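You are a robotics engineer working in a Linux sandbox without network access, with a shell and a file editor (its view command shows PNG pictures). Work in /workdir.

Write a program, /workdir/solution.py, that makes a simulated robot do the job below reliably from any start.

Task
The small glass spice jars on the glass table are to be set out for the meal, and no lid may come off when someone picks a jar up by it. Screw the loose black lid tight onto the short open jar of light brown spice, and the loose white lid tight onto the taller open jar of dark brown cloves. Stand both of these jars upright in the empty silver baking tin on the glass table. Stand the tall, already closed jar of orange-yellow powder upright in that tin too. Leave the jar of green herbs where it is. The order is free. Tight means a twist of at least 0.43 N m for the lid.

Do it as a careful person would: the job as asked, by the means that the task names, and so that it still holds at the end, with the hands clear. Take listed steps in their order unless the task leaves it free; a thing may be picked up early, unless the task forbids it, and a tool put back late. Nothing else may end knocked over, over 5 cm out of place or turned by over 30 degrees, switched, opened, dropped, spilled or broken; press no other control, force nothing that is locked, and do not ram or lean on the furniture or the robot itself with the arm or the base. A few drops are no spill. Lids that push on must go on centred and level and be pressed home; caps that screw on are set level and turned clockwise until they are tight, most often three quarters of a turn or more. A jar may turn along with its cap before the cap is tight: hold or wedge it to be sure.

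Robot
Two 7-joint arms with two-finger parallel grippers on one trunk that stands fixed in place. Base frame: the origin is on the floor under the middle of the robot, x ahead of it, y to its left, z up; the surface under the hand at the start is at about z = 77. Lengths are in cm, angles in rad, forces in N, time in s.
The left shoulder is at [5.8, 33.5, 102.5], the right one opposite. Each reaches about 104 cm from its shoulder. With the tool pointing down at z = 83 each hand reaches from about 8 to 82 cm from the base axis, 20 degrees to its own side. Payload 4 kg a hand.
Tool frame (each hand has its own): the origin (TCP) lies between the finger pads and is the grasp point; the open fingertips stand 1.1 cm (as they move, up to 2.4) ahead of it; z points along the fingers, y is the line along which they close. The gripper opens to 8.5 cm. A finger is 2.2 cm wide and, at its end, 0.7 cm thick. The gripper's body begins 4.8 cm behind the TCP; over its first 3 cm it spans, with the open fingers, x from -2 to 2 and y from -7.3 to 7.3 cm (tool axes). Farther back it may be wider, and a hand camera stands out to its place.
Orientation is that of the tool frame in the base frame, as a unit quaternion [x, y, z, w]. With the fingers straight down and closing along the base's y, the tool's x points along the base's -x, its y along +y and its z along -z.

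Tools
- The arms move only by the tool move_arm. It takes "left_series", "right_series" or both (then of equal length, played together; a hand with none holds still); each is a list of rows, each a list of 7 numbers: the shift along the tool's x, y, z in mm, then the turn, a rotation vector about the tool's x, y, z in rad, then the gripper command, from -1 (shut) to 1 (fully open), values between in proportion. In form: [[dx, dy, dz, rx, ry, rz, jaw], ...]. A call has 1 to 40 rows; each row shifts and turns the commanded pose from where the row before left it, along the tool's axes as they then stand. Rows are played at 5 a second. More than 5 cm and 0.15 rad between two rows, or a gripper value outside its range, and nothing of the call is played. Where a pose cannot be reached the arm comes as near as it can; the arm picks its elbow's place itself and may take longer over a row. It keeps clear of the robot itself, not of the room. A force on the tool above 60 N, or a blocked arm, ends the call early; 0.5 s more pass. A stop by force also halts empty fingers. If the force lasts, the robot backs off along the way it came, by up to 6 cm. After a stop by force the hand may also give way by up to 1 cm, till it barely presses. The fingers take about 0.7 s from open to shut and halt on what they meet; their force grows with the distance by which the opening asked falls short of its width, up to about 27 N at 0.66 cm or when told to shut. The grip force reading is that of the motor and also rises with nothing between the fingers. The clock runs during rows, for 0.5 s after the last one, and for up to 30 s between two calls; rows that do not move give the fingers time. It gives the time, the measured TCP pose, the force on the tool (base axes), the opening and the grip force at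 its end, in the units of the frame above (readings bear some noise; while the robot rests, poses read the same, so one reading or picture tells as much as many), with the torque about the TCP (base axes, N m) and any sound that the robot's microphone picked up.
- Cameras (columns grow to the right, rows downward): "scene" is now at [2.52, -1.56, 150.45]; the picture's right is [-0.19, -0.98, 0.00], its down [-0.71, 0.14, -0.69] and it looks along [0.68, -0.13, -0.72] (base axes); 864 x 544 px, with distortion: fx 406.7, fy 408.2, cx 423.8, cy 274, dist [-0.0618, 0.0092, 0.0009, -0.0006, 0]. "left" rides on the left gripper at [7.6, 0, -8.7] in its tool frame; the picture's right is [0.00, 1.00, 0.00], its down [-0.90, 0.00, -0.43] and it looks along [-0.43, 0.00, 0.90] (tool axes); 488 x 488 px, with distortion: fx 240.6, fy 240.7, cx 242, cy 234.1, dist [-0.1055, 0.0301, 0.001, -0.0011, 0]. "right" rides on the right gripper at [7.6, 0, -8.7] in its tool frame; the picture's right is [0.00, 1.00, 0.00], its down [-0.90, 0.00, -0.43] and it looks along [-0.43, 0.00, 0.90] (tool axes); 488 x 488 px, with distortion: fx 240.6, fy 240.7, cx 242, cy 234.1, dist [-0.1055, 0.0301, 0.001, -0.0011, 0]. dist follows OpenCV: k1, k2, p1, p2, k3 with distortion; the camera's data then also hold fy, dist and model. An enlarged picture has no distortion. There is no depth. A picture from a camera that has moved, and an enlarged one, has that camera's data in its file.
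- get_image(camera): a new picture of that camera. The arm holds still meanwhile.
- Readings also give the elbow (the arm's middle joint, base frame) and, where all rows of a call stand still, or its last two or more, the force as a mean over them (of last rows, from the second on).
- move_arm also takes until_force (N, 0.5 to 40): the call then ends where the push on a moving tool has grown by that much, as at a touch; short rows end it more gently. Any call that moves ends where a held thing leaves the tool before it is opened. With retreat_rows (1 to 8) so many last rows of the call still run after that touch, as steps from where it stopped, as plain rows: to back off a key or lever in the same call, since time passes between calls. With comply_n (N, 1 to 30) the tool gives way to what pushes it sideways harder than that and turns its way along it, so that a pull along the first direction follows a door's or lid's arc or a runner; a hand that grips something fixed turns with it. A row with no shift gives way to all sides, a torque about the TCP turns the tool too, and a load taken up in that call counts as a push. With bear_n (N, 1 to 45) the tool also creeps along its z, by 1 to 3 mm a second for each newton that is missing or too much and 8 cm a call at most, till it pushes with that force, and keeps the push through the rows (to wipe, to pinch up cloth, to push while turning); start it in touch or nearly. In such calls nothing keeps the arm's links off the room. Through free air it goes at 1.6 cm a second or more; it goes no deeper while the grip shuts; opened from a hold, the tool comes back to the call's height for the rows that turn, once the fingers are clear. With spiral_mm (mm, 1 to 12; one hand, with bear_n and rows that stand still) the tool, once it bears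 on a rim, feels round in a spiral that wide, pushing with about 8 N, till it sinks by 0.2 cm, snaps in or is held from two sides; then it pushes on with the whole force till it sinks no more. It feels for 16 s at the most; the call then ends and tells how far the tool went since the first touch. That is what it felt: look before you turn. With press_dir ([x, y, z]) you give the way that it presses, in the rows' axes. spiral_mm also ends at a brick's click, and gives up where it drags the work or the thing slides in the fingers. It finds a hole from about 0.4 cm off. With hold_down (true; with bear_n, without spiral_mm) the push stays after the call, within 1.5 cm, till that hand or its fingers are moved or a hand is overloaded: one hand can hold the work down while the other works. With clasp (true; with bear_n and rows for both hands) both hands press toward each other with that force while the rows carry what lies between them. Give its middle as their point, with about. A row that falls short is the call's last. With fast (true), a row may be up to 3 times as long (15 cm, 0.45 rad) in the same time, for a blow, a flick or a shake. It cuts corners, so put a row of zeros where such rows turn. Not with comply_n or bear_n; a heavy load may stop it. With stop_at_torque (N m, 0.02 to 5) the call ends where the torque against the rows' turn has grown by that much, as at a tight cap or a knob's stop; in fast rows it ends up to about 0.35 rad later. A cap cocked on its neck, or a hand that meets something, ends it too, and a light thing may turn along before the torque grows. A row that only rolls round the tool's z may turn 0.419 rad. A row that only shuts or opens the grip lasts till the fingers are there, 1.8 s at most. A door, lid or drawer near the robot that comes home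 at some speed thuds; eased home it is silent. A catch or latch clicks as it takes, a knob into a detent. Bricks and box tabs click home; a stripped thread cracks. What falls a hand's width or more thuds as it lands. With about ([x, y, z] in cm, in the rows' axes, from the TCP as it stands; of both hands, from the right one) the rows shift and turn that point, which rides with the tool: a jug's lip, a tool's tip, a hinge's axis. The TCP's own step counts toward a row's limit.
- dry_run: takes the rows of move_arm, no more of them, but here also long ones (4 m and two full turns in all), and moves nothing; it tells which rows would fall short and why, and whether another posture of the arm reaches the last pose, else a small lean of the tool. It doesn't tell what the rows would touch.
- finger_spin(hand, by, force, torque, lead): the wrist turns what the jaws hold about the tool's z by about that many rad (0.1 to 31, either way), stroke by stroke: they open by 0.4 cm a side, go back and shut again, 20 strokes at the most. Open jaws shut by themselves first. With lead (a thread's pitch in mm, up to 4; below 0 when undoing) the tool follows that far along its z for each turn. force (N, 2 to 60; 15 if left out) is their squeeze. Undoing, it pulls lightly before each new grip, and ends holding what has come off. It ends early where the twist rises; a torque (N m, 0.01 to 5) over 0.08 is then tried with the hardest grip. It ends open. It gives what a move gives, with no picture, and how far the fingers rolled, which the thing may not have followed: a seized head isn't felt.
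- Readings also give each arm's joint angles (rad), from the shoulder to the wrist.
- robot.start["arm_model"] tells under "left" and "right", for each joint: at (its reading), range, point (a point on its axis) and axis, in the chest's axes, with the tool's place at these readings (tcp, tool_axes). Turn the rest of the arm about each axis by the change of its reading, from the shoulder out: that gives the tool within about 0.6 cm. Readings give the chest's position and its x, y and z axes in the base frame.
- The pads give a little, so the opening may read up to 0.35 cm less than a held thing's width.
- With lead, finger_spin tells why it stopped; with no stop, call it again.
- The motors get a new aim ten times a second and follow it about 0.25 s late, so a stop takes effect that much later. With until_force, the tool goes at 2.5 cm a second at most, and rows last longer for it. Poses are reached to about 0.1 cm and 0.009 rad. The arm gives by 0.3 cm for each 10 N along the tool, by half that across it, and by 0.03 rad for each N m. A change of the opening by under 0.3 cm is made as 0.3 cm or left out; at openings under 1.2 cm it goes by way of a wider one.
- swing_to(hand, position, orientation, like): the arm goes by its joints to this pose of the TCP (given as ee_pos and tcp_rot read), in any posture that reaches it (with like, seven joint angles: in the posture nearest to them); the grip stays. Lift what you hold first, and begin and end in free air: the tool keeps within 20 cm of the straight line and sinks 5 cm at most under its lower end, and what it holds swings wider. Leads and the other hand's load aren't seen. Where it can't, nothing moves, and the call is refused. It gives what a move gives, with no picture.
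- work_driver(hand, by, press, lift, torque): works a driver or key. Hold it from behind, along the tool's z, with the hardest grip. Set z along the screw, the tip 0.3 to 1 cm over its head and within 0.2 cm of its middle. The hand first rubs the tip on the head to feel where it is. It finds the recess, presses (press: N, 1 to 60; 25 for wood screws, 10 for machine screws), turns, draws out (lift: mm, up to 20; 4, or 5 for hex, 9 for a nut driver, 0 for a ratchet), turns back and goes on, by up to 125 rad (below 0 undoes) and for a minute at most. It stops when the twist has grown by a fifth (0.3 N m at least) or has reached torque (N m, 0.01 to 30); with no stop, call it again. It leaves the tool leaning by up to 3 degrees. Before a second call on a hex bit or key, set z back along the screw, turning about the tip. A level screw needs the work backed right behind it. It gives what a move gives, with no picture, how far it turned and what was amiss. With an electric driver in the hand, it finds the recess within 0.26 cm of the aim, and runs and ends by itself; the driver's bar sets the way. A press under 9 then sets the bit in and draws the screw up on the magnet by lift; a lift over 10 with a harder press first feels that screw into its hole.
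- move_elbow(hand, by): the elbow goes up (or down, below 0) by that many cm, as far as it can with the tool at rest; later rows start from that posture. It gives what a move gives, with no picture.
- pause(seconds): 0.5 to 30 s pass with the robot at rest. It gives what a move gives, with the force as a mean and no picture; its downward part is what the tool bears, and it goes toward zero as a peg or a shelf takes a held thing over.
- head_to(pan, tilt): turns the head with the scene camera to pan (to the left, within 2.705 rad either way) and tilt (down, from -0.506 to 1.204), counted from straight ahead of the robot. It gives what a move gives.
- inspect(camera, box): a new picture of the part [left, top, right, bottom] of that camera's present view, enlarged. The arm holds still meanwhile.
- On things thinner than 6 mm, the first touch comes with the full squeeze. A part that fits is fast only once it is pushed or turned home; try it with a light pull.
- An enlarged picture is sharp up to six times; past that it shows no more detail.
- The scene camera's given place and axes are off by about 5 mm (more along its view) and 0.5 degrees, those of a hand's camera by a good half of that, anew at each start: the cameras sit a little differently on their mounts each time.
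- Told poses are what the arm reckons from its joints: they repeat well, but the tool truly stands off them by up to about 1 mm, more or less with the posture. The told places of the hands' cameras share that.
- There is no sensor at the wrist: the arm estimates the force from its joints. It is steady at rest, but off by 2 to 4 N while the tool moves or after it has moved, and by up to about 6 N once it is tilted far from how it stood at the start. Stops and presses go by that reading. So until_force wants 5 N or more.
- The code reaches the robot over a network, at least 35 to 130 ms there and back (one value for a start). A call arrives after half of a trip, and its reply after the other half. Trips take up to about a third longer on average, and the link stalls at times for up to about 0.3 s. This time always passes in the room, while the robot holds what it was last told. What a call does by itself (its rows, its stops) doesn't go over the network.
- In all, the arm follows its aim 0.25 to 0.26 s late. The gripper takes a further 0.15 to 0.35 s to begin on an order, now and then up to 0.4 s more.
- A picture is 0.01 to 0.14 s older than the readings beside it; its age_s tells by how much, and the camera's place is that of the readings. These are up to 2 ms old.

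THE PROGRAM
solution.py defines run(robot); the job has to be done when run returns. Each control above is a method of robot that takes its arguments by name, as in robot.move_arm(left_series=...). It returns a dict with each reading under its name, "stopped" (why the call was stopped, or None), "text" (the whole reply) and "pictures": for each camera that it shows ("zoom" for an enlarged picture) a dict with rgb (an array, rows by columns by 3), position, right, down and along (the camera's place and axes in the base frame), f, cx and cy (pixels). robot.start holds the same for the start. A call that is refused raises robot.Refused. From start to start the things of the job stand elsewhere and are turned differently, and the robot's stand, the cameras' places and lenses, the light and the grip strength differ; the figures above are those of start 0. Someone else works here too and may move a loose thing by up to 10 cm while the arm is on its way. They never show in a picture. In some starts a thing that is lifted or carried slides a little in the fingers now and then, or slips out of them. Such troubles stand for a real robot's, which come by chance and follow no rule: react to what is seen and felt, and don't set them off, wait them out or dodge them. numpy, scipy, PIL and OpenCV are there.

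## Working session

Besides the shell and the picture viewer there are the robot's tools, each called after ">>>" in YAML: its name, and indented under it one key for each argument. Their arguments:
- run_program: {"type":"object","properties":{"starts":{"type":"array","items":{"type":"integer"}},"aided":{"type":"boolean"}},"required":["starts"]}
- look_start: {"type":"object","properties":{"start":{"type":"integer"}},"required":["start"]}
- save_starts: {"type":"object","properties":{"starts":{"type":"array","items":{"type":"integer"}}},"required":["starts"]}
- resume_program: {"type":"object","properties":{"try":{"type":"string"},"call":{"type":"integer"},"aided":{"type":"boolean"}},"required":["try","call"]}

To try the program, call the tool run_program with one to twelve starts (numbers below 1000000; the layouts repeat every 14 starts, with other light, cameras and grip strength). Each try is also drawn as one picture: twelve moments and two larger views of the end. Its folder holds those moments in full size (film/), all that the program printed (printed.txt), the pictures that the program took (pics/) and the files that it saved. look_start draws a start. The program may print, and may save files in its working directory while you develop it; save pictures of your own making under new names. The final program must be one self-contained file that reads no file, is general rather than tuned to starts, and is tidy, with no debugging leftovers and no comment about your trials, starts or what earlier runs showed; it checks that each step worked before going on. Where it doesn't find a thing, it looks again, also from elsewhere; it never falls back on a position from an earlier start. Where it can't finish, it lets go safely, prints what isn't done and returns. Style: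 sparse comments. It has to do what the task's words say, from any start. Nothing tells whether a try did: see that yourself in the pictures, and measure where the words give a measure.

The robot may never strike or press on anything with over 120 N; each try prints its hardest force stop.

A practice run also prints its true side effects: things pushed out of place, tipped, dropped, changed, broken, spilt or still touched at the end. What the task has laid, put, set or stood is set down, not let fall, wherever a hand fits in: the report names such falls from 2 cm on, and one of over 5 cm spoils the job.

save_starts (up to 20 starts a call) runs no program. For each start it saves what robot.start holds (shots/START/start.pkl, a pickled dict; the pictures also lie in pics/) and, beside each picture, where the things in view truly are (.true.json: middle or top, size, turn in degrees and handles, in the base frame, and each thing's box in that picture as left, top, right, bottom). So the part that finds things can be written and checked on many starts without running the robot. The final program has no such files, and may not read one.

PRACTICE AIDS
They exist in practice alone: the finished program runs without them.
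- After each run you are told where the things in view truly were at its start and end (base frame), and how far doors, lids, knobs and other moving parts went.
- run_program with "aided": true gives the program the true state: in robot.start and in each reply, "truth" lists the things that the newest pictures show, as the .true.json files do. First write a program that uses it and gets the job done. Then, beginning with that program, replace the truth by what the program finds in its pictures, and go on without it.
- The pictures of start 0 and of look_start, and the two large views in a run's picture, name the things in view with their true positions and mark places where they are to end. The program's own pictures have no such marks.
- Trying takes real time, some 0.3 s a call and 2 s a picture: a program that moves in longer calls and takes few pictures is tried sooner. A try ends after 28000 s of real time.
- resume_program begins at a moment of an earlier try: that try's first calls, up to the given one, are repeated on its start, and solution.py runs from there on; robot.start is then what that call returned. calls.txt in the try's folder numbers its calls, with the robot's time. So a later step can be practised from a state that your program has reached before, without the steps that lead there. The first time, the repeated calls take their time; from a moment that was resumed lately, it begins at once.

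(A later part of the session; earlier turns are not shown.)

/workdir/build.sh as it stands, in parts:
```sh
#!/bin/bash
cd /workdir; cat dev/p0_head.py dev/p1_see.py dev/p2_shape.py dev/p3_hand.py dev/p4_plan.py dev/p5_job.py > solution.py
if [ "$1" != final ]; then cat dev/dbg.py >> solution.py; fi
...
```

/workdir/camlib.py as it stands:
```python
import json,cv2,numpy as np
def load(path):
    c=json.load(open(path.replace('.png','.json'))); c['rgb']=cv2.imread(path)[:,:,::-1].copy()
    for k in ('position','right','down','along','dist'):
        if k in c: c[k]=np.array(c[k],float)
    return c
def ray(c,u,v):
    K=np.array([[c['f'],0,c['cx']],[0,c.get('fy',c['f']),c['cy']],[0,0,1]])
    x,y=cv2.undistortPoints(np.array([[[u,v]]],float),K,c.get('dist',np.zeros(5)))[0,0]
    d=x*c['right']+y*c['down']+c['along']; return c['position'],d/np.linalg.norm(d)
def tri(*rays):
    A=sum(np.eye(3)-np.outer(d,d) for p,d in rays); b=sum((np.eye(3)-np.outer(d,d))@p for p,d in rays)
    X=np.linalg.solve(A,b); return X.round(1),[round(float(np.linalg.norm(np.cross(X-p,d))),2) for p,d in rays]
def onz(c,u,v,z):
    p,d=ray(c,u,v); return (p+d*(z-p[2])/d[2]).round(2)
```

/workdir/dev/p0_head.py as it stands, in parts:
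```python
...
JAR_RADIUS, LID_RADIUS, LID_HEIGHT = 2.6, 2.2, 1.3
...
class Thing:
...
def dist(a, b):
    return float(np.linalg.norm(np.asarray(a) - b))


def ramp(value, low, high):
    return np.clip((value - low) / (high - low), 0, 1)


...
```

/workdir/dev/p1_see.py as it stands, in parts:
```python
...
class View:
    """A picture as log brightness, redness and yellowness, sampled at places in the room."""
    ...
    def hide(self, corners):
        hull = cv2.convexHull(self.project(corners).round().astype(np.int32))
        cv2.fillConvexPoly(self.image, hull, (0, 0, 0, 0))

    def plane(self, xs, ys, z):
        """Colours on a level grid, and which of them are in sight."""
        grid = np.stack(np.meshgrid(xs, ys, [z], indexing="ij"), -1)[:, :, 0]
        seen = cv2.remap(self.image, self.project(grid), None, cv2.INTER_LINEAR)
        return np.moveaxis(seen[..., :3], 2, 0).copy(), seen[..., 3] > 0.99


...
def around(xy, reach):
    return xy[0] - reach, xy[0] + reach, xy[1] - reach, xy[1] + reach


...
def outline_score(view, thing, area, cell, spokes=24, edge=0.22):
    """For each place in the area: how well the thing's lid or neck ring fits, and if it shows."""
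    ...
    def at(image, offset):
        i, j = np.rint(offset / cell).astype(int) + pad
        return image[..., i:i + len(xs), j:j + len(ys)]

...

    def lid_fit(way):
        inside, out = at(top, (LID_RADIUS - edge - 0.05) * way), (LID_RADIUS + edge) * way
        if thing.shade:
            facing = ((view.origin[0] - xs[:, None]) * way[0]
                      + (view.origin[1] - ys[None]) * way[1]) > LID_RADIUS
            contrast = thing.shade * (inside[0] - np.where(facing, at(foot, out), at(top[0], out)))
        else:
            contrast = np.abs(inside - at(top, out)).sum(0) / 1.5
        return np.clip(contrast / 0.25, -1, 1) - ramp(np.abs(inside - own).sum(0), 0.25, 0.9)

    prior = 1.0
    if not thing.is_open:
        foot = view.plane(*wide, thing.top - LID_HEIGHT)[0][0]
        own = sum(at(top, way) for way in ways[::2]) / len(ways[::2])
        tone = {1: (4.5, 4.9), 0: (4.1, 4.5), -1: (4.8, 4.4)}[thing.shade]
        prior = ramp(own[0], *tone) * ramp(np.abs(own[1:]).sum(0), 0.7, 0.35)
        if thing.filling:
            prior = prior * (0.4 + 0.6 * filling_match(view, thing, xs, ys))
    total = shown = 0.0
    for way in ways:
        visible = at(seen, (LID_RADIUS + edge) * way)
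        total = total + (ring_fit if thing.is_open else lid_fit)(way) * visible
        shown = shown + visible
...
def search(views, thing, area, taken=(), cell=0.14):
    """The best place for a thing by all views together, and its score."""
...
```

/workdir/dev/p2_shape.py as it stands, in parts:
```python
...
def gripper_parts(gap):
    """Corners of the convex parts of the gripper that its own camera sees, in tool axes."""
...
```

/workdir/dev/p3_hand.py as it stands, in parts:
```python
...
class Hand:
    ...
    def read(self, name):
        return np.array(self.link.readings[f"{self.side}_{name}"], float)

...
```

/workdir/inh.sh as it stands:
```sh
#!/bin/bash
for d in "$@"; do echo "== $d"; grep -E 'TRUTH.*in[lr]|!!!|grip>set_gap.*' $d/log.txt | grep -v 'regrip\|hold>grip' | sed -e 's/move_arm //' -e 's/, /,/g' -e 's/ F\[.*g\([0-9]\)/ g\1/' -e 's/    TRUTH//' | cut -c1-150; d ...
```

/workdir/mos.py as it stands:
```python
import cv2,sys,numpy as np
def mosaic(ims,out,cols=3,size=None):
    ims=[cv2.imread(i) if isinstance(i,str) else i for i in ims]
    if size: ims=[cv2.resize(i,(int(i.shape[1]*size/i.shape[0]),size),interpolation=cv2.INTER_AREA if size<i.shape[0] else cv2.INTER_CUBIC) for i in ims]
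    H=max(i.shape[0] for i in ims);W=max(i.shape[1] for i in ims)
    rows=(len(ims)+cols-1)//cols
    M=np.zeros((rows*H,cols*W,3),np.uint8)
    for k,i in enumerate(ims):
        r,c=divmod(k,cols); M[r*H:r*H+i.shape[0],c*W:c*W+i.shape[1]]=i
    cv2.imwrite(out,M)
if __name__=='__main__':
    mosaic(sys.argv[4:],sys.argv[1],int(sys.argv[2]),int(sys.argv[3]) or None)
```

```bash
cd /workdir && ./inh.sh runs/011_start9 runs/011_start13 | cut -c1-110
```

```text
== runs/011_start9
16 [stow>transfer>take>grip>set_gap] t26.8 l p[57.23,-1.48,85.04] az-34.6 ln0.1 g5.16/31.5 
 turme[57.3,-1.5,82.6]T0inl[ 0.07 -0.02  2.44]
 turme[68.4,15.6,86.8]T0inl[ 0.08 -0.01  2.42]
 turme[68.4,15.5,83.0]T0inl[0.12 0.03 2.44]
35 [close>fetch_lid>take>grip>set_gap] t77.6 l p[43.72,-1.32,79.47] az-42.9 ln0.2 g4.36/31.8 
 lid[50.7,15.5,88.9]T0inl[ 0.16 -0.03  1.55]
 lid[48.6,9.9,88.9]T0inl[ 0.18 -0.02  1.6 ]
 lid[48.2,10.9,88.1]T0inl[ 0.21 -0.02  1.55]
 lid[48.2,10.8,86.8]T0inl[ 0.16 -0.07  1.6 ]
 lid[48.2,10.9,87.8]T0inl[ 0.19 -0.05  1.57]
 lid[48.6,9.9,88.1]T0inl[ 0.2  -0.    1.52]
 lid[48.6,9.9,86.8]T0inl[ 0.2  -0.01  1.61]
 clove[48.6,9.7,81.6]T0inr[1.57 0.03 0.35] lid[48.6,9.7,86.2]T0inl[0.18 0.   1.56]
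 lid[48.6,9.7,86.0]T0inl[ 0.03 -0.02  1.7 ]inr[ 5.84  0.02 -0.7 ]
 lid[48.7,9.8,85.9]T0inl[0.14 0.02 1.9 ]inr[ 5.76  0.01 -0.55]
96 [stow>transfer>take>grip>set_gap] t193.0 l p[48.52,9.73,83.33] az-28.3 ln30.0 g5.12/31.5 
 clove[79.8,4.8,85.8]T0inl[-0.75 -0.04  1.55] lid[79.8,4.8,90.1]T0inl[ 1.41 -0.01 -2.16]
 clove[79.9,4.8,82.0]T0inl[-0.78  0.    1.57] lid[79.9,4.8,86.3]T0inl[ 1.38  0.02 -2.15] steel[102.7,7.6,45.0]
109 [close>find_station>relocate>transfer>take>grip>set_gap] t225.9 r p[66.85,-7.37,80.7] az22.6 ln10.4 g5.2/3
 cumin[67.2,-7.2,80.4]T0inr[ 0.33 -0.02  0.37]
 cumin[60.0,-1.8,82.7]T0inr[ 0.3  -0.05  0.35]
 cumin[59.9,-1.8,80.4]T0inr[ 0.27 -0.13  0.36]
122 [close>find_station>relocate>transfer>take>grip>set_gap] t250.6 r p[63.78,-21.04,79.44] az11.9 ln0.2 g4.36
 lid[63.6,-21.0,77.7]T0inr[-0.16 -0.07  1.74]
 lid[49.9,-10.0,79.9]T0inr[-0.14 -0.08  1.81]
 lid[49.9,-10.1,77.7]T0inr[-0.16 -0.01  1.73]
143 [close>fetch_lid>take>grip>set_gap] t303.0 l p[49.7,-10.06,79.44] az-44.4 ln0.1 g4.36/31.7 
 lid[62.4,3.7,86.1]T0inl[0.11 0.03 1.84] lid[79.8,4.8,86.3]T0
 lid[62.4,3.8,86.2]T0inl[ 0.19 -0.02  1.79] lid[79.8,4.8,86.3]T0
 lid[62.4,3.8,86.2]T0inl[ 0.19 -0.01  1.79] lid[79.8,4.8,86.3]T0
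 lid[62.4,3.8,86.2]T0inl[ 0.19 -0.02  1.79] lid[79.8,4.8,86.3]T0
 lid[62.4,3.8,86.2]T0inl[ 0.19 -0.02  1.79] lid[79.8,4.8,86.3]T0
 lid[62.4,3.8,86.2]T0inl[ 0.19 -0.02  1.78] lid[79.8,4.8,86.3]T0
 lid[62.4,3.8,86.2]T0inl[ 0.19 -0.02  1.78] lid[79.8,4.8,86.3]T0
 lid[62.4,3.8,86.2]T0inl[ 0.19 -0.02  1.78] lid[79.8,4.8,86.3]T0
 lid[59.7,-1.6,86.1]T0inl[0.15 0.07 1.82]
 lid[59.4,-0.6,85.4]T0inl[0.13 0.   1.8 ]inr[ 5.5  -0.9   0.29]
 lid[59.5,-0.6,84.4]T0inl[0.16 0.   1.8 ]inr[ 4.55 -0.82  0.57]
 lid[59.4,-0.6,85.4]T0inl[ 0.14 -0.04  1.81]inr[ 5.5 -0.9  0.3]
 lid[59.6,-1.6,85.5]T0inl[ 0.13 -0.05  1.76]inr[ 5.4  -0.28 -0.52]
 lid[59.7,-1.6,84.5]T0inl[ 0.18 -0.    1.74]inr[ 4.45 -0.2  -0.24]
 lid[59.9,-1.7,83.8]T1inl[0.16 0.03 1.81]inr[ 3.75  0.05 -0.08]
 lid[59.8,-1.8,83.7]T0inl[-0.03 -0.    1.61]inr[ 3.65  0.02 -0.15]
 lid[59.9,-1.7,83.6]T0inr[ 3.56  0.03 -0.05]
 lid[59.8,-1.8,83.5]T0inl[-0.06  0.01  1.75]inr[ 3.47  0.04 -0.1 ]
 cumin[59.7,-1.9,80.4]T0inl[ 0.01 -0.03  4.99]inr[ 0.39 -0.02  0.42]
 lid[59.7,-2.0,83.5]T0inl[-0.07 -0.05  1.89]inr[ 3.37  0.01 -0.42]
 cumin[59.7,-2.1,80.4]T0inr[0.37 0.03 0.32]
204 [stow>transfer>take>grip>set_gap] t426.0 r p[59.63,-1.81,80.89] az29.7 ln30.2 g5.08/32.5 
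 cumin[59.6,-1.8,80.4]T0inr[-0.26 -0.02  0.41] lid[59.5,-1.8,83.5]T0inr[ 1.22 -0.08 -2.31]
 cumin[61.8,-0.2,80.9]T31inr[-1.46 -0.1   4.05] lid[63.2,0.6,83.6]T31inr[ 1.3  -0.05  2.53]
!!! the right hand did not get there (stopped in row 6 (right hand): the held thing left the tool; the command
 cumin[63.1,0.8,80.9]T36inr[-1.69 -0.08  3.71] lid[64.7,1.7,83.4]T36inr[ 1.21 -0.03  2.6 ]
 cumin[63.2,0.9,81.0]T39inr[-1.72 -0.09  3.48] lid[64.9,1.9,83.4]T39inr[ 1.25 -0.06  2.55]
227 [stow>transfer>take>grip>set_gap] t467.0 r p[61.09,-0.14,81.13] az30.8 ln30.6 g5.0/31.8 
 cumin[60.9,-0.2,80.4]T0inr[-0.54 -0.04  0.53] lid[60.9,-0.2,83.5]T0inr[ 1.04 -0.05 -2.14]
 cumin[71.1,7.4,84.7]T0inr[-0.51 -0.11  0.49] lid[71.1,7.4,87.8]T0inr[ 1.07 -0.11 -2.18] lid[79.8,4.8,86.3]T0
 cumin[71.3,7.5,80.8]T0inr[-0.55 -0.08  0.5 ] lid[71.3,7.5,83.9]T0inr[ 1.03 -0.09 -2.17] lid[79.8,4.8,86.3]T0
== runs/011_start13
16 [stow>transfer>take>grip>set_gap] t25.8 l p[66.76,-9.45,84.98] az-35.3 ln19.8 g5.21/33.5 
 turme[75.7,16.0,86.8]T0inl[-0.51  0.04  2.28]
 turme[75.8,15.9,83.0]T0inl[-0.5   0.03  2.35]
35 [close>fetch_lid>take>grip>set_gap] t75.7 l p[50.96,-1.39,79.48] az-37.8 ln0.3 g4.37/33.1 
 lid[67.7,10.6,88.9]T1inl[-0.02 -0.01  1.54]
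 lid[64.9,5.3,88.9]T1inl[ 0.1  -0.07  1.52]
 lid[64.8,6.4,88.2]T1inl[0.05 0.03 1.53]
 lid[64.7,6.3,86.8]T1inl[ 0.01 -0.09  1.53]
 lid[64.8,6.3,87.8]T1inl[ 0.01 -0.05  1.5 ]
 lid[65.0,5.3,88.1]T1inl[ 0.02 -0.03  1.54]
 lid[65.0,5.3,86.2]T1inl[ 0.02 -0.04  1.52]
 lid[65.0,5.3,86.0]T0inl[-0.02 -0.04  1.65]inr[ 5.87  0.05 -0.72]
 lid[65.1,5.2,85.9]T0inl[-0.08  0.01  1.86]inr[ 5.77  0.13 -0.71]
 clove[65.0,5.1,81.7]T0inr[1.59 0.09 0.11] lid[65.0,5.1,86.0]T0inl[-0.06 -0.01  1.78]inr[ 5.76  0.1  -0.94]
 clove[64.9,5.0,81.6]T1inr[ 1.47  0.04 -0.04]
 lid[64.9,4.9,85.9]T1inl[-0.23 -0.04  1.84]inr[ 5.61  0.08 -1.13]
 clove[64.9,4.8,81.6]T0inr[ 1.46  0.14 -0.1 ]
103 [stow>transfer>take>grip>set_gap] t189.6 l p[64.53,5.02,83.42] az5.6 ln40.1 g5.04/33.7 
 clove[64.8,5.1,81.6]T0inl[-0.96 -0.05  1.57] lid[64.8,5.1,85.9]T0inl[ 1.81 -0.06 -1.72]
 clove[87.0,4.8,85.6]T2inl[-1.04  0.05  1.77] lid[86.8,4.9,89.9]T2inl[ 1.57  0.03 -1.66]
 clove[87.0,4.8,82.1]T2inl[-1.04  0.04  1.71] lid[86.9,4.9,86.4]T2inl[ 1.63 -0.01 -1.66] steel[109.8,7.6,45.0]
116 [close>find_station>relocate>transfer>take>grip>set_gap] t221.2 r p[82.01,-14.08,80.52] az13.0 ln29.5 g5.1
 cumin[60.0,-1.7,82.8]T0inr[0.06 0.04 0.22]
 cumin[60.0,-1.6,80.4]T0inr[0.06 0.04 0.22]
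128 [close>find_station>relocate>transfer>take>grip>set_gap] t246.1 r p[71.04,-21.04,79.36] az10.7 ln0.4 g4.37
 lid[49.7,-4.1,79.8]T0inr[-0.39 -0.01  1.74]
 lid[49.9,-4.1,77.7]T0inr[-0.33  0.09  1.69]
147 [close>fetch_lid>take>grip>set_gap] t296.7 l p[49.91,-4.05,79.43] az-24.8 ln0.3 g4.37/33.4 
 lid[62.7,3.9,86.3]T0inl[-0.01 -0.01  1.74]
 lid[60.0,-1.5,86.3]T0inl[ 0.01 -0.05  1.84]
 lid[59.8,-0.5,85.5]T0inl[-0.03 -0.07  1.78]inr[ 5.61 -0.65  0.34]
 lid[59.7,-0.5,84.5]T0inl[-0.01 -0.05  1.74]inr[ 4.63 -0.74  0.54]
 lid[59.7,-0.4,85.4]T0inl[ 0.02 -0.05  1.82]inr[ 5.52 -0.79  0.42]
 lid[59.9,-1.5,85.4]T0inl[ 0.   -0.05  1.75]inr[ 5.31 -0.12 -0.46]
 lid[60.0,-1.5,84.5]T0inl[-0.02 -0.08  1.75]inr[ 4.45 -0.03 -0.21]
 lid[60.1,-1.6,83.8]T0inl[-0.   -0.04  1.79]inr[ 3.75  0.11 -0.1 ]
 lid[60.0,-1.7,83.7]T0inl[-0.19 -0.07  1.71]inr[ 3.63  0.12 -0.16]
 lid[60.1,-1.6,83.6]T0inr[ 3.56  0.09 -0.07]
 cumin[60.1,-1.8,80.4]T0inl[-0.23  0.01  5.  ]inr[0.43 0.18 0.58] lid[60.0,-1.8,83.5]T0inl[-0.23 -0.09  1.9 ]i
210 [stow>transfer>take>grip>set_gap] t413.4 r p[60.12,-1.85,81.16] az29.7 ln40.2 g5.15/34.0 
 lid[60.2,-1.9,83.5]T0inr[ 1.54  0.06 -1.76]
 cumin[64.5,0.2,80.4]T0 lid[64.5,0.2,83.5]T0inr[-4.4  -0.77 -1.25]
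!!! the jar of light brown spice slipped from the right hand
231 [stow>transfer>take>grip>set_gap] t449.0 r p[64.69,0.34,81.1] az29.7 ln40.0 g5.12/34.0 
 cumin[79.8,6.5,84.7]T0inr[-0.56  0.08  0.35] lid[79.7,6.5,87.8]T0inr[ 1.38  0.04 -2.07] lid[87.0,4.8,86.3]T0
 cumin[79.8,6.5,80.8]T0inr[-0.64  0.03  0.32] lid[79.8,6.5,83.9]T0inr[ 1.37  0.04 -2.04] lid[87.0,4.8,86.3]T0
```

```bash
cd /workdir && cat > moved.py <<'E'
import sys,json,numpy as np,glob
for d in sys.argv[1:]:
    seq={}
    for l in open(d+'/meta.jsonl'):
        m=json.loads(l)
        for t in m.get('truth',[]):
            if t['name']=='lid': continue
            s=seq.setdefault(t['name'],[])
            if not s or np.linalg.norm(np.subtract(s[-1][1],t['centre']))>0.9: s.append((m['n'],t['centre']))
    print(d[5:],' | '.join(k[:5]+' '+' '.join('%d:%.0f,%.0f'%(n,c[0],c[1]) for n,c in s) for k,s in sorted(seq.items())))
E
python3 moved.py runs/010_start* runs/011_start*; for s in 6 7 8 10 11 12; do ./inh.sh runs/011_start$s | grep -v '^ *clove.*inr\|^ cumin.*inl.*5\.' | awk '/take>grip/{printf "\n%s ", $2; next} {match($0,/T[0-9]+in[lr]\[[^]]*\]/); k=substr($0,RSTART,RLENGTH); n++; printf "%s ", k}' | sed -e 's/  */ /g' -e 's/>take>grip>set_gap//' | cut -c1-200; done
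```

```text
010_start0 bakin 4:74,11 | clove 4:50,10 100:80,5 | cumin 4:67,-9 113:60,-2 208:71,7 | orega 12:90,-8 | turme 4:55,-7 21:68,16
010_start1 bakin 4:74,11 | clove 4:64,-2 33:60,-2 109:80,5 | cumin 4:75,-17 122:56,-8 212:72,8 | orega 12:90,-8 | turme 4:60,-12 21:68,17
010_start2 bakin 4:74,4 | clove 4:48,4 100:79,-2 | cumin 4:70,-18 113:56,-8 203:72,-1 | orega 12:90,-16 | turme 4:53,-11 21:67,7
010_start3 bakin 4:74,11 | clove 4:58,8 100:77,3 | cumin 4:73,-14 113:60,-2 199:77,11 | orega 12:90,-8 | turme 4:60,-13 21:68,16
010_start4 bakin 4:74,11 | clove 4:51,16 90:80,5 | cumin 4:65,-12 103:58,-4 200:71,7 | orega 12:90,-8 | turme 4:52,-8 21:68,16
010_start5 bakin 4:74,11 | clove 4:49,12 99:80,5 | cumin 4:70,-8 112:60,-2 199:72,7 | orega 12:90,-8 | turme 4:54,2 21:68,16
011_start10 bakin 4:74,11 | clove 4:64,-0 34:60,-2 117:80,5 | cumin 4:74,-18 130:56,-8 228:72,8 | orega 12:90,-8 | turme 4:59,-13 21:69,16
011_start11 bakin 4:74,18 | clove 4:56,26 33:50,20 112:79,13 | cumin 4:71,-3 125:62,2 214:72,14 | orega 12:90,-1 | turme 4:61,3 21:68,24
011_start12 bakin 4:74,11 | clove 4:56,18 33:50,12 114:80,6 | cumin 4:77,-13 127:60,-2 220:72,8 | orega 12:90,-8 | turme 4:64,-4 21:68,16
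011_start13 bakin 4:81,11 | clove 4:65,5 108:87,5 | cumin 4:82,-14 121:60,-2 219:64,0 236:80,6 | orega 12:98,-8 | turme 4:67,-10 21:76,16
011_start6 bakin 4:78,7 | clove 4:47,4 102:83,2 | cumin 4:73,-11 115:60,-2 216:75,4 | orega 12:94,-12 | turme 4:57,-10 21:72,13
011_start7 bakin 4:74,11 | clove 4:56,1 100:80,5 | cumin 4:72,-8 113:60,-2 212:71,8 | orega 12:90,-8 | turme 4:60,-13 21:68,16
011_start8 bakin 4:81,11 | clove 4:54,10 97:87,6 | cumin 4:80,-8 110:62,2 206:79,8 | orega 12:98,-8 | turme 4:61,-8 21:74,15
011_start9 bakin 4:74,11 | clove 4:49,10 101:80,5 | cumin 4:67,-7 114:60,-2 215:61,-0 232:71,8 | orega 12:90,-8 | turme 4:57,-1 21:68,16
 
[stow>transfer] T0inl[-0.48 -0.05 2.47] T1inl[-0.46 0.01 2.44] T1inl[-0.54 0.01 2.49] 
[close>fetch_lid] T0inl[ 0.01 -0.04 1.72] T1inl[0.06 0.01 1.78] T1inl[0.01 0.02 1.78] T1inl[0.1 0. 1.72] T1inl[ 0.06 -0.03 1.77] T1inl[ 0.04 -0.04 1.75] T0inl[0.09 0.02 1.72] T1inl[0.04 0.01 1.76] T1i
[stow>transfer] T0inl[-1.16 0.03 1.53] T0inl[-1.23 -0.04 1.54] T0inl[-1.18 -0.05 1.55] 
[close>find_station>relocate>transfer] T0inr[0.04 0.07 0.48] T0inr[ 0.05 -0.01 0.5 ] T0inr[0.09 0.12 0.49] 
[close>find_station>relocate>transfer] T0inr[-0.01 0.07 1.66] T0inr[0.05 0.02 2.14] T0inr[0.03 0.06 2.16] 
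[close>fetch_lid] T0inl[0.18 0.05 1.77] T0inl[0.15 0.02 1.74] T0inl[0.17 0.02 1.74] T0inl[0.18 0.02 1.74] T0inl[0.2 0.01 1.74] T0inl[0.19 0.02 1.74] T0inl[0.19 0.02 1.74] T0inl[0.2 0.01 1.74] T0inl[ 0
[stow>transfer] T0inr[-0.1 0.05 0.59] T0inr[-0.1 -0.02 0.61] T0inr[-0.06 0.03 0.6 ] 
 
[stow>transfer] T0inl[-0.75 0.06 2.43] T0inl[-0.78 0.06 2.41] 
[close>fetch_lid] T1inl[0.05 0.06 1.73] T1inl[-0.06 0.06 1.7 ] T1inl[0.03 0.03 1.75] T1inl[-0.06 -0.04 1.74] T1inl[-0.05 -0.01 1.74] T1inl[-0.03 0.01 1.78] T1inl[-0.01 0.04 1.8 ] T0inl[-0.02 -0.01 1.7
[stow>transfer] T0inl[ 1.46 -0.01 -2.06] T1inl[-0.7 0.05 1.72] T0inl[-0.73 -0.01 1.69] 
[close>find_station>relocate>transfer] T0inr[-0.02 0.11 0.15] T0inr[-0.03 -0.01 0.08] 
[close>find_station>relocate>transfer] T0inr[-0.19 0.03 1.75] T0inr[-0.11 0.04 1.73] 
[close>fetch_lid] T0inl[-0.05 -0.01 1.72] T0inl[-0.04 -0. 1.73] T0inl[-0.06 -0. 1.73] T0inl[-0.06 0.01 1.72] T0inl[-0.05 -0.01 1.73] T0inl[-0.05 0. 1.72] T0inl[-0.04 -0. 1.73] T0inl[-0.05 0. 1.72] T0i
[stow>transfer] T0inr[-0.34 0.05 0.39] T0inr[-0.34 0.14 0.37] 
 
[stow>transfer] T0inl[-0.97 -0.05 2.53] T0inl[-0.91 -0.12 2.52] 
[close>fetch_lid] T0inl[ 0.04 -0.12 1.69] T0inl[0.12 0.02 1.67] T0inl[0.05 0.04 1.67] T0inl[0.05 0.06 1.64] T0inl[0.07 0.12 1.64] T0inl[0.07 0.05 1.69] T0inl[0.06 0.06 1.72] T0inl[0.1 0.04 1.63] T0inl
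[stow>transfer] T0inl[-1.53 -0.1 1.24] T0inl[-1.56 -0.1 1.24] 
[close>find_station>relocate>transfer] T0inr[ 0.38 -0.04 0.57] T0inr[ 0.34 -0.05 0.62] T0inr[ 0.3 -0.05 0.55] 
[close>find_station>relocate>transfer] T0inr[-0.45 -0.06 1.83] T0inr[-0.44 0.02 1.86] T0inr[-0.45 -0.06 1.82] 
[close>fetch_lid] T1inl[0.09 0.03 1.78] T1inl[0.07 0.06 1.82] T1inl[0.14 0.11 1.83] T0inl[0.1 0.04 1.74] T0inl[0.04 0.07 1.85] T0inl[0.13 0.08 1.79] T0inl[0.13 0.03 1.82] T0inl[0.11 0.09 1.78] T0inl[-
[stow>transfer] T0inr[-0.21 -0.05 0.9 ] T0inr[-0.18 -0.02 0.92] T0inr[-0.14 0.01 0.94] 
 
[stow>transfer] T0inl[-0.55 0. 2.52] T0inl[-0.61 -0.04 2.53] 
[close>find_station>relocate>transfer] 
[close>fetch_lid] T0inl[-0.14 -0.02 1.76] T1inl[-0.23 0.08 1.76] T1inl[-0.23 0.06 1.79] T1inl[-0.22 0.05 1.81] T1inl[-0.17 0.04 1.75] T1inl[-0.21 0.07 1.79] T1inl[-0.19 0.06 1.72] T1inl[-0.18 0.02 1.7
[stow>transfer] T0inl[-0.99 0. 1.59] T0inl[-0.96 0.03 1.64] 
[close>find_station>relocate>transfer] T0inr[ 0.18 -0. 0.16] T0inr[0.09 0.01 0.12] 
[close>find_station>relocate>transfer] T0inr[-0.28 0.05 1.79] T0inr[-0.31 -0.02 1.73] 
[close>fetch_lid] T0inl[-0.12 0.03 1.81] T0inl[-0.09 -0.01 1.75] T0inl[-0.13 0.01 1.73] T0inl[-0.09 0.05 1.82] T1inl[-0.12 -0.01 1.81] T1inl[-0.18 0.05 1.82] T0inl[-0.15 0.06 1.73] T0inl[-0.18 0.04 1.
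[stow>transfer] T0inr[-0.19 -0.01 0.51] T0inr[-0.19 0.01 0.56] 
 
[stow>transfer] T0inl[-0.44 0.05 2.36] T0inl[-0.52 -0.01 2.38] 
[close>find_station>relocate>transfer] T0inl[-0.2 -0.01 1.46] T0inl[-0.32 0. 1.46] 
[close>fetch_lid] T0inl[-0.04 -0. 1.8 ] T0inl[-0.03 0.07 1.83] T0inl[0. 0.04 1.75] T0inl[-0.03 0. 1.8 ] T0inl[-0.05 -0.01 1.8 ] T0inl[0. 0.01 1.84] T0inl[-0.06 0.04 1.8 ] T0inl[0.03 0.09 1.65] 
[stow>transfer] T0inl[-1.06 -0.04 1.7 ] T0inl[-1.03 0.03 1.67] 
[close>find_station>relocate>transfer] T0inr[-0.19 -0.01 0.29] T0inr[-0.11 -0.01 0.32] T0inr[-0.17 0.01 0.31] 
[close>find_station>relocate>transfer] T0inr[-0.6 0.01 1.78] T0inr[-0.56 0.02 1.73] T0inr[-0.55 -0.02 1.69] 
[close>fetch_lid] T0inl[-0. 0. 1.8] T1inl[-0.02 -0. 1.83] T1inl[-0.06 -0.03 1.85] T1inl[-0.04 0.06 1.86] T1inl[-0.07 -0.03 1.86] T1inl[-0.02 0.05 1.87] T1inl[-0.06 -0.03 1.86] T1inl[-0.06 -0.03 1.86] 
[stow>transfer] T0inl[-0.75 -0. 0.6 ] T0inl[-0.81 0.06 0.58] T0inl[-0.85 0.03 0.58] 
 
[stow>transfer] T0inl[-0.83 -0.02 2.46] T0inl[-0.79 0.01 2.44] 
[close>find_station>relocate>transfer] T0inl[-0.06 -0.03 1.52] T0inl[-0.1 0.01 1.48] T0inl[ 0.01 -0.02 1.51] 
[close>fetch_lid] T0inl[0.16 0.01 1.77] T1inl[ 0.16 -0.01 1.83] T0inl[ 0.19 -0.04 1.79] T0inl[0.14 0.04 1.8 ] T0inl[0.17 0. 1.86] T0inl[0.14 0.05 1.84] T0inl[ 0.21 -0.02 1.83] T0inl[ 0.22 -0.03 1.82] 
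[stow>transfer] T1inl[-1.01 -0.08 1.67] T1inl[-1.03 -0.03 1.72] 
[close>find_station>relocate>transfer] T0inr[-0.03 0.03 0.32] T0inr[ 0. -0.01 0.38] T0inr[ 0.01 -0.04 0.32] 
[close>find_station>relocate>transfer] T0inr[-0.35 0.04 1.73] T1inr[-0.28 0.01 1.77] T0inr[-0.27 0.03 1.77] 
[close>fetch_lid] T0inl[ 0.18 -0.02 1.8 ] T0inl[ 0.17 -0.01 1.82] T0inl[ 0.16 -0.01 1.81] T0inl[ 0.16 -0. 1.82] T0inl[ 0.17 -0.01 1.82] T0inl[ 0.17 -0.01 1.82] T0inl[ 0.17 -0.01 1.82] T0inl[0.15 0.01 
[stow>transfer] T0inr[-0.28 -0. 0.53] T0inr[-0.3 -0.05 0.51] T0inr[-0.34 0.02 0.48] 
```

```bash
cd /workdir && cat > views.py <<'E'
import json,glob,sys,time
import camlib
exec(''.join(open(f'dev/{f}.py').read() for f in ('p0_head','p1_see','p2_shape')))
np.set_printoptions(precision=2,suppress=True)
def load_run(d):
    pics=[p for p in sorted(glob.glob(d+'/pics/*.png')) if '/000_' not in p]
    metas=[json.loads(l) for l in open(d+'/meta.jsonl')]
    assert len(pics)==len(metas),(d,len(pics),len(metas))
    state={}
    for p,m in zip(pics,metas):
        m['path']=p
        yield m
def view_of(m):
    v=View(camlib.load(m['path']),1.8 if m['cam']=='scene' else 0.5); h=m['cam']
    if h!='scene':
        R=Rotation.from_quat(m[h+'_tcp_rot']).as_matrix()
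        for part in gripper_parts(m[h+'_finger_gap']): v.hide(part@R.T+m[h+'_ee_pos'])
    return v
def things_of(m):
    "Things with true places, as far as this picture shows them"
    out=[];T=m['truth'];lids=[t for t in T if t['name']=='lid']
    for t in T:
        c=np.array(t['centre']);on=[l for l in lids if dist(l['centre'][:2],c[:2])<0.5 and l is not t]
        if t['name']=='turmeric jar': th=Thing('turm',11.2,0,'orange')
        elif t['name']=='oregano jar': th=Thing('herb',8.2,0,'green')
        elif t['name']=='cloves jar': th=Thing('clovC',9.55,1,'brown') if on or c[2]>81.8 else Thing('clovO',9.2,1,'brown',is_open=True)
        elif t['name']=='cumin jar': th=Thing('cumC',7.15,-1) if on or c[2]>80.6 else Thing('cumO',6.8,-1,is_open=True)
        elif t['name']=='lid' and c[2]<78:
            v=view_of(m);col,seen=v.plane(c[:1],c[1:2],78.3)
            if not seen[0,0]: continue
            th=Thing('white',1.3,1,is_lid=True) if col[0,0,0]>4.7 else Thing('black',1.3,-1,is_lid=True)
        else: continue
        th.xy=c[:2];out.append(th)
    return out
E
cat > recheck_eval.py <<'E'
from views import *
import collections
S=collections.defaultdict(list);tg=collections.defaultdict(list)
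for d in sorted(glob.glob('runs/01[01]_start*'))[::1]:
    for m in load_run(d):
        if m['cam']=='scene' or 'survey' in m['who']: continue
        v=view_of(m);ts=things_of(m)
        for t in ts:
            shown=outline_score(v,t,around(t.xy,0.1),0.14)[1].all()
            if not shown: continue
            xy,s=search([v],t,around(t.xy,1.5));xf,f=search([v],t,around(t.xy,11),[o.xy for o in ts])
            sideways=dist(v.origin[:2],t.xy)/(v.origin[2]-t.top)
            S[t.name].append((s,f,dist(xy,t.xy),sideways,m['path']))
import pickle;pickle.dump(dict(S),open('/tmp/S.pkl','wb'))
for k,v in S.items():
    a=np.array([x[:4] for x in v])
    for lo,hi in((0,0.6),(0.6,1.2),(1.2,9)):
        b=a[(a[:,3]>=lo)&(a[:,3]<hi)]
        if len(b): print(k,lo,len(b),'true',np.percentile(b[:,0],[0,5,25,50]),'false',np.percentile(b[:,1],[50,95,99,100]),'err',np.percentile(b[:,2],[50,95,100]))
E
time python3 recheck_eval.py
```

```text
cumO 0 87 true [0.64 0.7  0.83 0.9 ] false [0.45 0.53 0.54 0.55] err [0.24 0.52 0.76]
cumO 0.6 78 true [0.54 0.63 0.85 0.9 ] false [0.39 0.47 0.53 0.53] err [0.33 0.67 0.95]
cumO 1.2 13 true [0.82 0.84 0.89 0.92] false [0.28 0.38 0.43 0.44] err [0.45 1.16 1.65]
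turm 0 41 true [0.85 0.89 0.94 0.96] false [0.58 0.65 0.66 0.66] err [0.24 0.49 0.69]
turm 0.6 31 true [0.81 0.91 0.97 0.98] false [0.51 0.58 0.62 0.63] err [0.52 1.41 1.48]
turm 1.2 31 true [0.   0.   0.   0.27] false [0.44 0.88 0.91 0.92] err [1.64 2.12 2.12]
white 0 42 true [0.31 0.97 0.98 0.98] false [0.45 0.57 0.59 0.6 ] err [0.3  0.6  1.45]
white 0.6 26 true [0.97 0.98 0.98 0.99] false [0.28 0.5  0.56 0.57] err [0.48 1.15 1.44]
black 0 90 true [0.29 0.69 0.86 0.92] false [0.55 0.65 0.68 0.75] err [0.3  0.66 0.76]
black 0.6 41 true [0.45 0.78 0.9  0.94] false [0.48 0.68 0.8  0.84] err [0.49 0.81 1.02]
black 1.2 1 true [0.95 0.95 0.95 0.95] false [0.14 0.14 0.14 0.14] err [0.68 0.68 0.68]
clovO 0 41 true [0.92 0.94 0.95 0.95] false [0.31 0.38 0.42 0.44] err [0.24 0.46 0.52]
clovO 0.6 33 true [0.79 0.83 0.9  0.93] false [0.31 0.4  0.42 0.44] err [0.38 0.69 0.76]
clovO 1.2 1 true [0.96 0.96 0.96 0.96] false [0.27 0.27 0.27 0.27] err [0.37 0.37 0.37]
clovC 0 42 true [0.74 0.86 0.96 0.97] false [0.38 0.48 0.59 0.61] err [0.28 0.46 0.49]
clovC 0.6 27 true [0.49 0.58 0.73 0.8 ] false [0.34 0.57 0.58 0.58] err [0.37 1.44 1.51]
clovC 1.2 16 true [0.77 0.78 0.88 0.94] false [0.29 0.46 0.47 0.47] err [0.91 2.04 2.04]
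herb 0 2 true [0.98 0.98 0.98 0.98] false [0.54 0.62 0.63 0.63] err [0.22 0.31 0.32]
herb 0.6 21 true [0.34 0.34 0.66 0.85] false [0.57 0.63 0.63 0.63] err [0.37 0.56 0.56]
herb 1.2 18 true [0.45 0.54 0.76 0.81] false [0.3  0.44 0.56 0.6 ] err [0.48 1.12 1.53]
cumC 0 30 true [0.82 0.85 0.93 0.96] false [0.23 0.45 0.51 0.52] err [0.21 0.41 0.61]
real	0m14.391s
user	0m13.977s
sys	0m0.300s
```

```bash
cd /workdir && python3 - <<'E'
import pickle,numpy as np,cv2
from mos import mosaic
S=pickle.load(open('/tmp/S.pkl','rb'));ims=[]
for k,v in S.items():
    for s,f,e,sw,p in v:
        if sw<1.2 and (f>s or (s<0.62 and k!='herb')): 
            print(k,'%.2f %.2f %.2f %.2f'%(s,f,e,sw),p)
            if k!='herb':
                im=cv2.imread(p);cv2.putText(im,'%s %.2f %.2f'%(k,s,f),(5,20),0,.7,(0,255,0),2);ims.append(im)
mosaic(ims[:12],'/tmp/m.png',4,380)
E
grep -h -A1 'hold>spot>look' runs/01[01]*/log.txt | grep search | sed 's/.*), //' | sort -n | head -4; grep -h -B0 -A3 'spot>look' runs/01[01]*/log.txt | grep '  search' | awk '{print $NF, $2,$3,$4,$5}' | sort -n | head -12
```

```text
cumO 0.61 0.36 0.26 0.75 runs/010_start2/pics/125_left.png
cumO 0.57 0.42 0.81 0.81 runs/011_start11/pics/139_left.png
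cumO 0.54 0.38 0.11 0.93 runs/011_start13/pics/186_right.png
white 0.31 0.52 1.45 0.54 runs/010_start1/pics/168_left.png
black 0.68 0.84 0.56 0.65 runs/010_start0/pics/129_right.png
black 0.54 0.29 0.37 0.52 runs/010_start1/pics/170_left.png
black 0.59 0.55 0.40 0.37 runs/010_start4/pics/148_left.png
black 0.45 0.19 0.32 0.69 runs/010_start5/pics/127_right.png
black 0.29 0.68 0.66 0.52 runs/011_start10/pics/178_left.png
black 0.59 0.56 0.06 0.28 runs/011_start12/pics/182_left.png
clovC 0.49 0.38 0.11 0.61 runs/010_start5/pics/127_right.png
clovC 0.54 0.42 0.63 0.88 runs/010_start5/pics/224_right.png
herb 0.34 0.45 0.18 0.75 runs/011_start13/pics/134_left.png
herb 0.34 0.46 0.32 0.75 runs/011_start6/pics/127_left.png
0.5789312720298767)
0.7558653950691223)
0.7891045212745667)
0.8237340450286865)
0.5789312720298767) jar of light brown
0.5886455774307251) black lid (array([ 49.82,
0.6623276472091675) black lid (array([46.25, -2.13]),
0.6764234304428101) jar of light brown
0.6775373220443726) jar of light brown
0.6786990165710449) jar of light brown
0.7286182641983032) black lid (array([49.82, -9.85]),
0.7439665794372559) black lid (array([ 49.9
0.7449657320976257) black lid (array([ 49.82,
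0.7476006150245667) jar of cloves (array([83.48,
0.7516788244247437) black lid (array([46.22, -6.01]),
0.7535645365715027) jar of light brown
```

View /tmp/m.png

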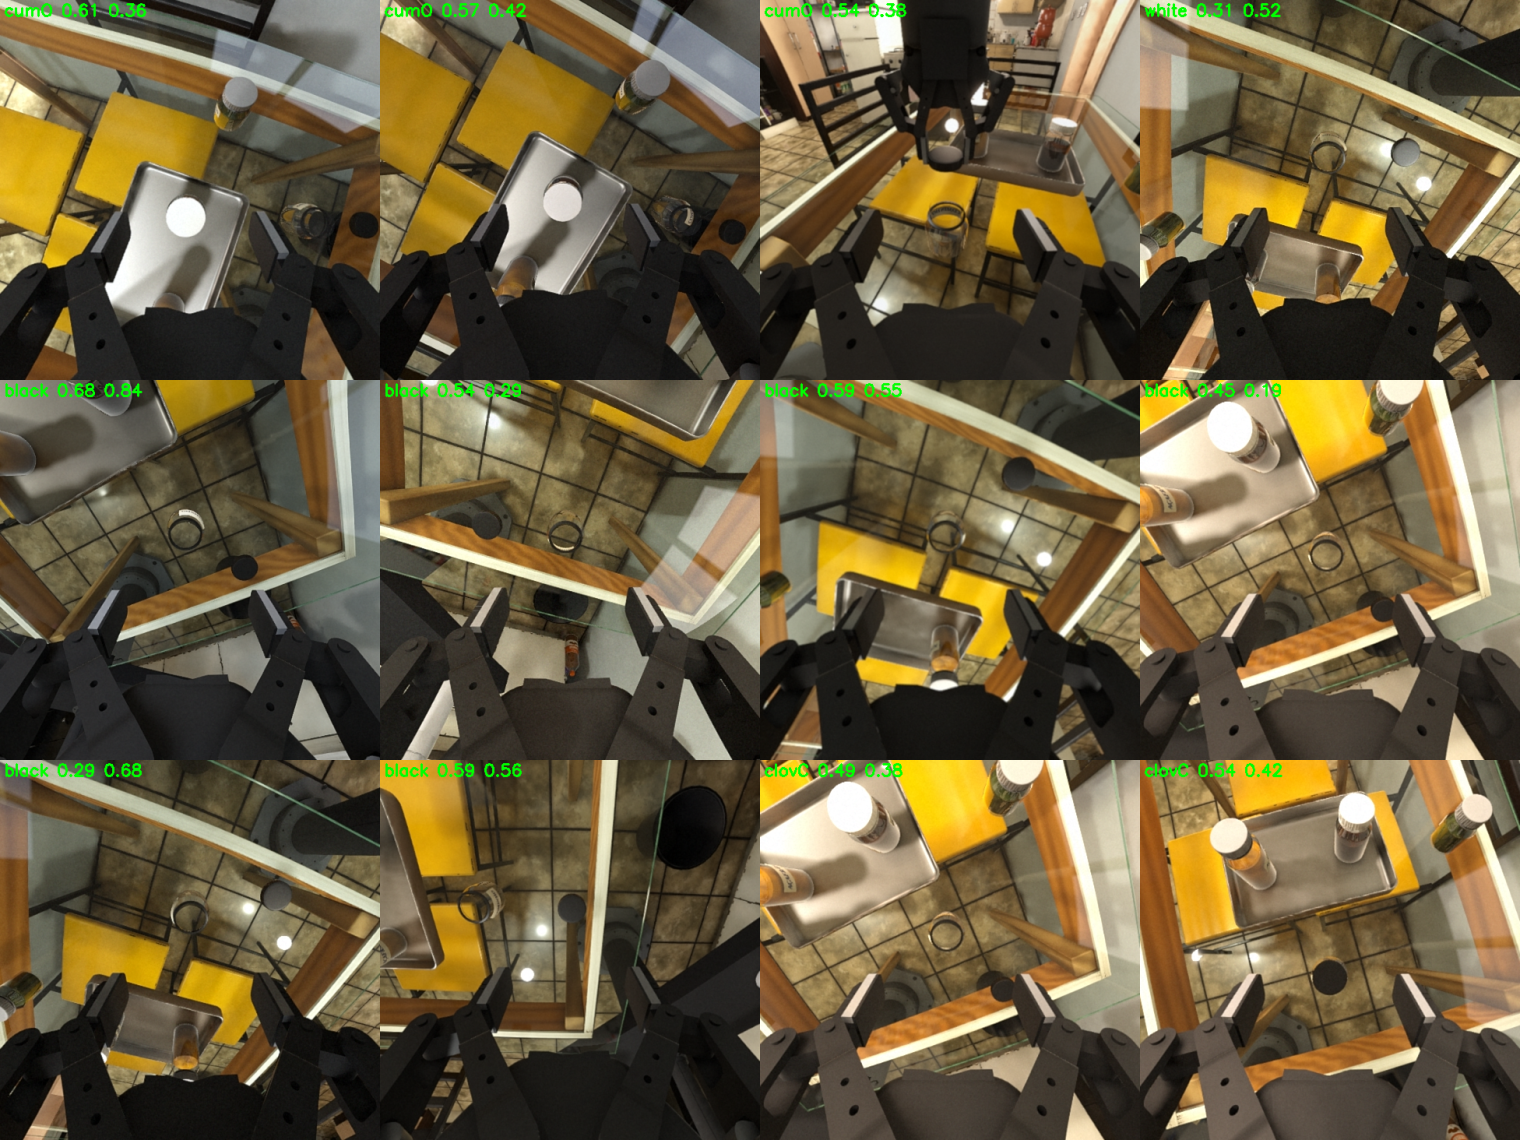

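```bash
cd /workdir && cp dev/p1_see.py /tmp/p1_old.py && python3 - <<'E'
p='dev/p1_see.py'; s=open(p).read()
old=s[s.index("    def lid_fit(way):"):s.index("    prior = 1.0")]
new='''    def lid_fit(way):
        inside, out = at(top, (LID_RADIUS - edge - 0.05) * way), (LID_RADIUS + edge) * way
        if thing.shade:
            facing = ((view.origin[0] - xs[:, None]) * way[0]
                      + (view.origin[1] - ys[None]) * way[1]) > LID_RADIUS
            step = inside - np.where(facing, at(foot, out), at(top, out))
            contrast = np.maximum(thing.shade * step[0] / 0.25, np.minimum(-step[2] / 0.15, 0.8))
        else:
            contrast = np.abs(inside - at(top, out)).sum(0) / 0.375
        return np.clip(contrast, -1, 1) - ramp(np.abs(inside - own).sum(0), 0.25, 0.9)

'''
s=s.replace(old,new).replace("foot = view.plane(*wide, thing.top - LID_HEIGHT)[0][0]","foot = view.plane(*wide, thing.top - LID_HEIGHT)[0]").replace("-1: (4.8, 4.4)}","-1: (5.3, 4.8)}")
open(p,'w').write(s)
s=open('views.py').read().replace("col[0,0,0]>4.7","col[0,0,0]>5.0");open('views.py','w').write(s)
E
python3 recheck_eval.py | grep -E '^(black|cumC|white|clovC)'; python3 evalp.py s
```

```text
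white 0 42 true [0.49 0.98 0.98 0.98] false [0.49 0.61 0.62 0.63] err [0.3  0.53 0.61]
white 0.6 26 true [0.97 0.99 0.99 0.99] false [0.32 0.52 0.57 0.58] err [0.48 1.15 1.44]
black 0 90 true [0.75 0.8  0.91 0.93] false [0.6  0.69 0.72 0.75] err [0.3  0.65 0.81]
black 0.6 41 true [0.69 0.83 0.93 0.94] false [0.55 0.75 0.82 0.85] err [0.49 0.81 1.02]
black 1.2 1 true [0.95 0.95 0.95 0.95] false [0.51 0.51 0.51 0.51] err [0.68 0.68 0.68]
clovC 0 42 true [0.81 0.87 0.97 0.98] false [0.45 0.58 0.62 0.63] err [0.3  0.46 0.49]
clovC 0.6 27 true [0.54 0.59 0.73 0.8 ] false [0.45 0.61 0.62 0.63] err [0.37 1.44 1.51]
clovC 1.2 16 true [0.78 0.78 0.9  0.94] false [0.36 0.52 0.54 0.54] err [0.91 2.04 2.04]
cumC 0 30 true [0.83 0.87 0.94 0.97] false [0.44 0.64 0.68 0.69] err [0.2  0.41 0.47]
start1 4.6s turme 0.2 0.99/0.54 | clove 0.3 0.95/0.41 | cumin 0.3 0.93/0.45 | white 0.3 0.98/0.46 | black 0.3 0.95/0.50 | orega 0.4 0.70/0.56
start11 4.4s turme 0.3 0.93/0.47 | clove 0.8 0.98/0.32 | cumin 0.0 0.90/0.60 | white 0.2 0.78/0.46 | black 0.1 0.91/0.52 | orega 0.1 0.81/0.41
start13 4.2s turme 0.3 0.99/0.54 | clove 0.0 0.88/0.39 | cumin 0.5 0.82/0.39 | white 0.1 0.92/0.50 | black 0.4 0.97/0.46 | orega 1.0 0.42/0.38
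start2 4.3s turme 0.3 0.92/0.63 | clove 0.3 0.91/0.43 | cumin 0.3 0.82/0.37 | white 0.2 0.99/0.49 | black 0.2 0.91/0.50 | orega 0.5 0.95/0.43
start3 4.1s turme 0.2 0.98/0.63 | clove 0.1 0.89/0.42 | cumin 0.3 0.86/0.51 | white 0.3 0.98/0.50 | black 0.3 0.95/0.52 | orega 30.1 0.86/0.86
start4 4.2s turme 0.3 0.91/0.53 | clove 0.4 0.98/0.34 | cumin 0.1 0.78/0.56 | white 0.4 0.99/0.45 | black 0.1 0.91/0.49 | orega 0.3 0.64/0.33
start5 4.1s turme 0.3 0.96/0.68 | clove 0.5 0.98/0.26 | cumin 0.3 0.94/0.47 | white 0.3 0.98/0.46 | black 0.1 0.95/0.47 | orega 0.4 0.53/0.34
start6 4.2s turme 0.4 0.96/0.79 | clove 0.2 0.93/0.33 | cumin 0.4 0.84/0.37 | white 0.2 0.90/0.52 | black 0.6 0.97/0.50 | orega 0.5 0.77/0.46
start8 4.4s turme 0.3 0.99/0.43 | clove 0.3 0.97/0.27 | cumin 0.3 0.91/0.46 | white 0.3 0.96/0.49 | black 0.3 0.99/0.53 | orega 1.9 0.48/0.44
start9 4.5s turme 0.4 0.95/0.63 | clove 0.4 0.96/0.29 | cumin 0.5 0.95/0.42 | white 0.4 0.99/0.46 | black 0.4 0.95/0.49 | orega 0.6 0.68/0.41
```

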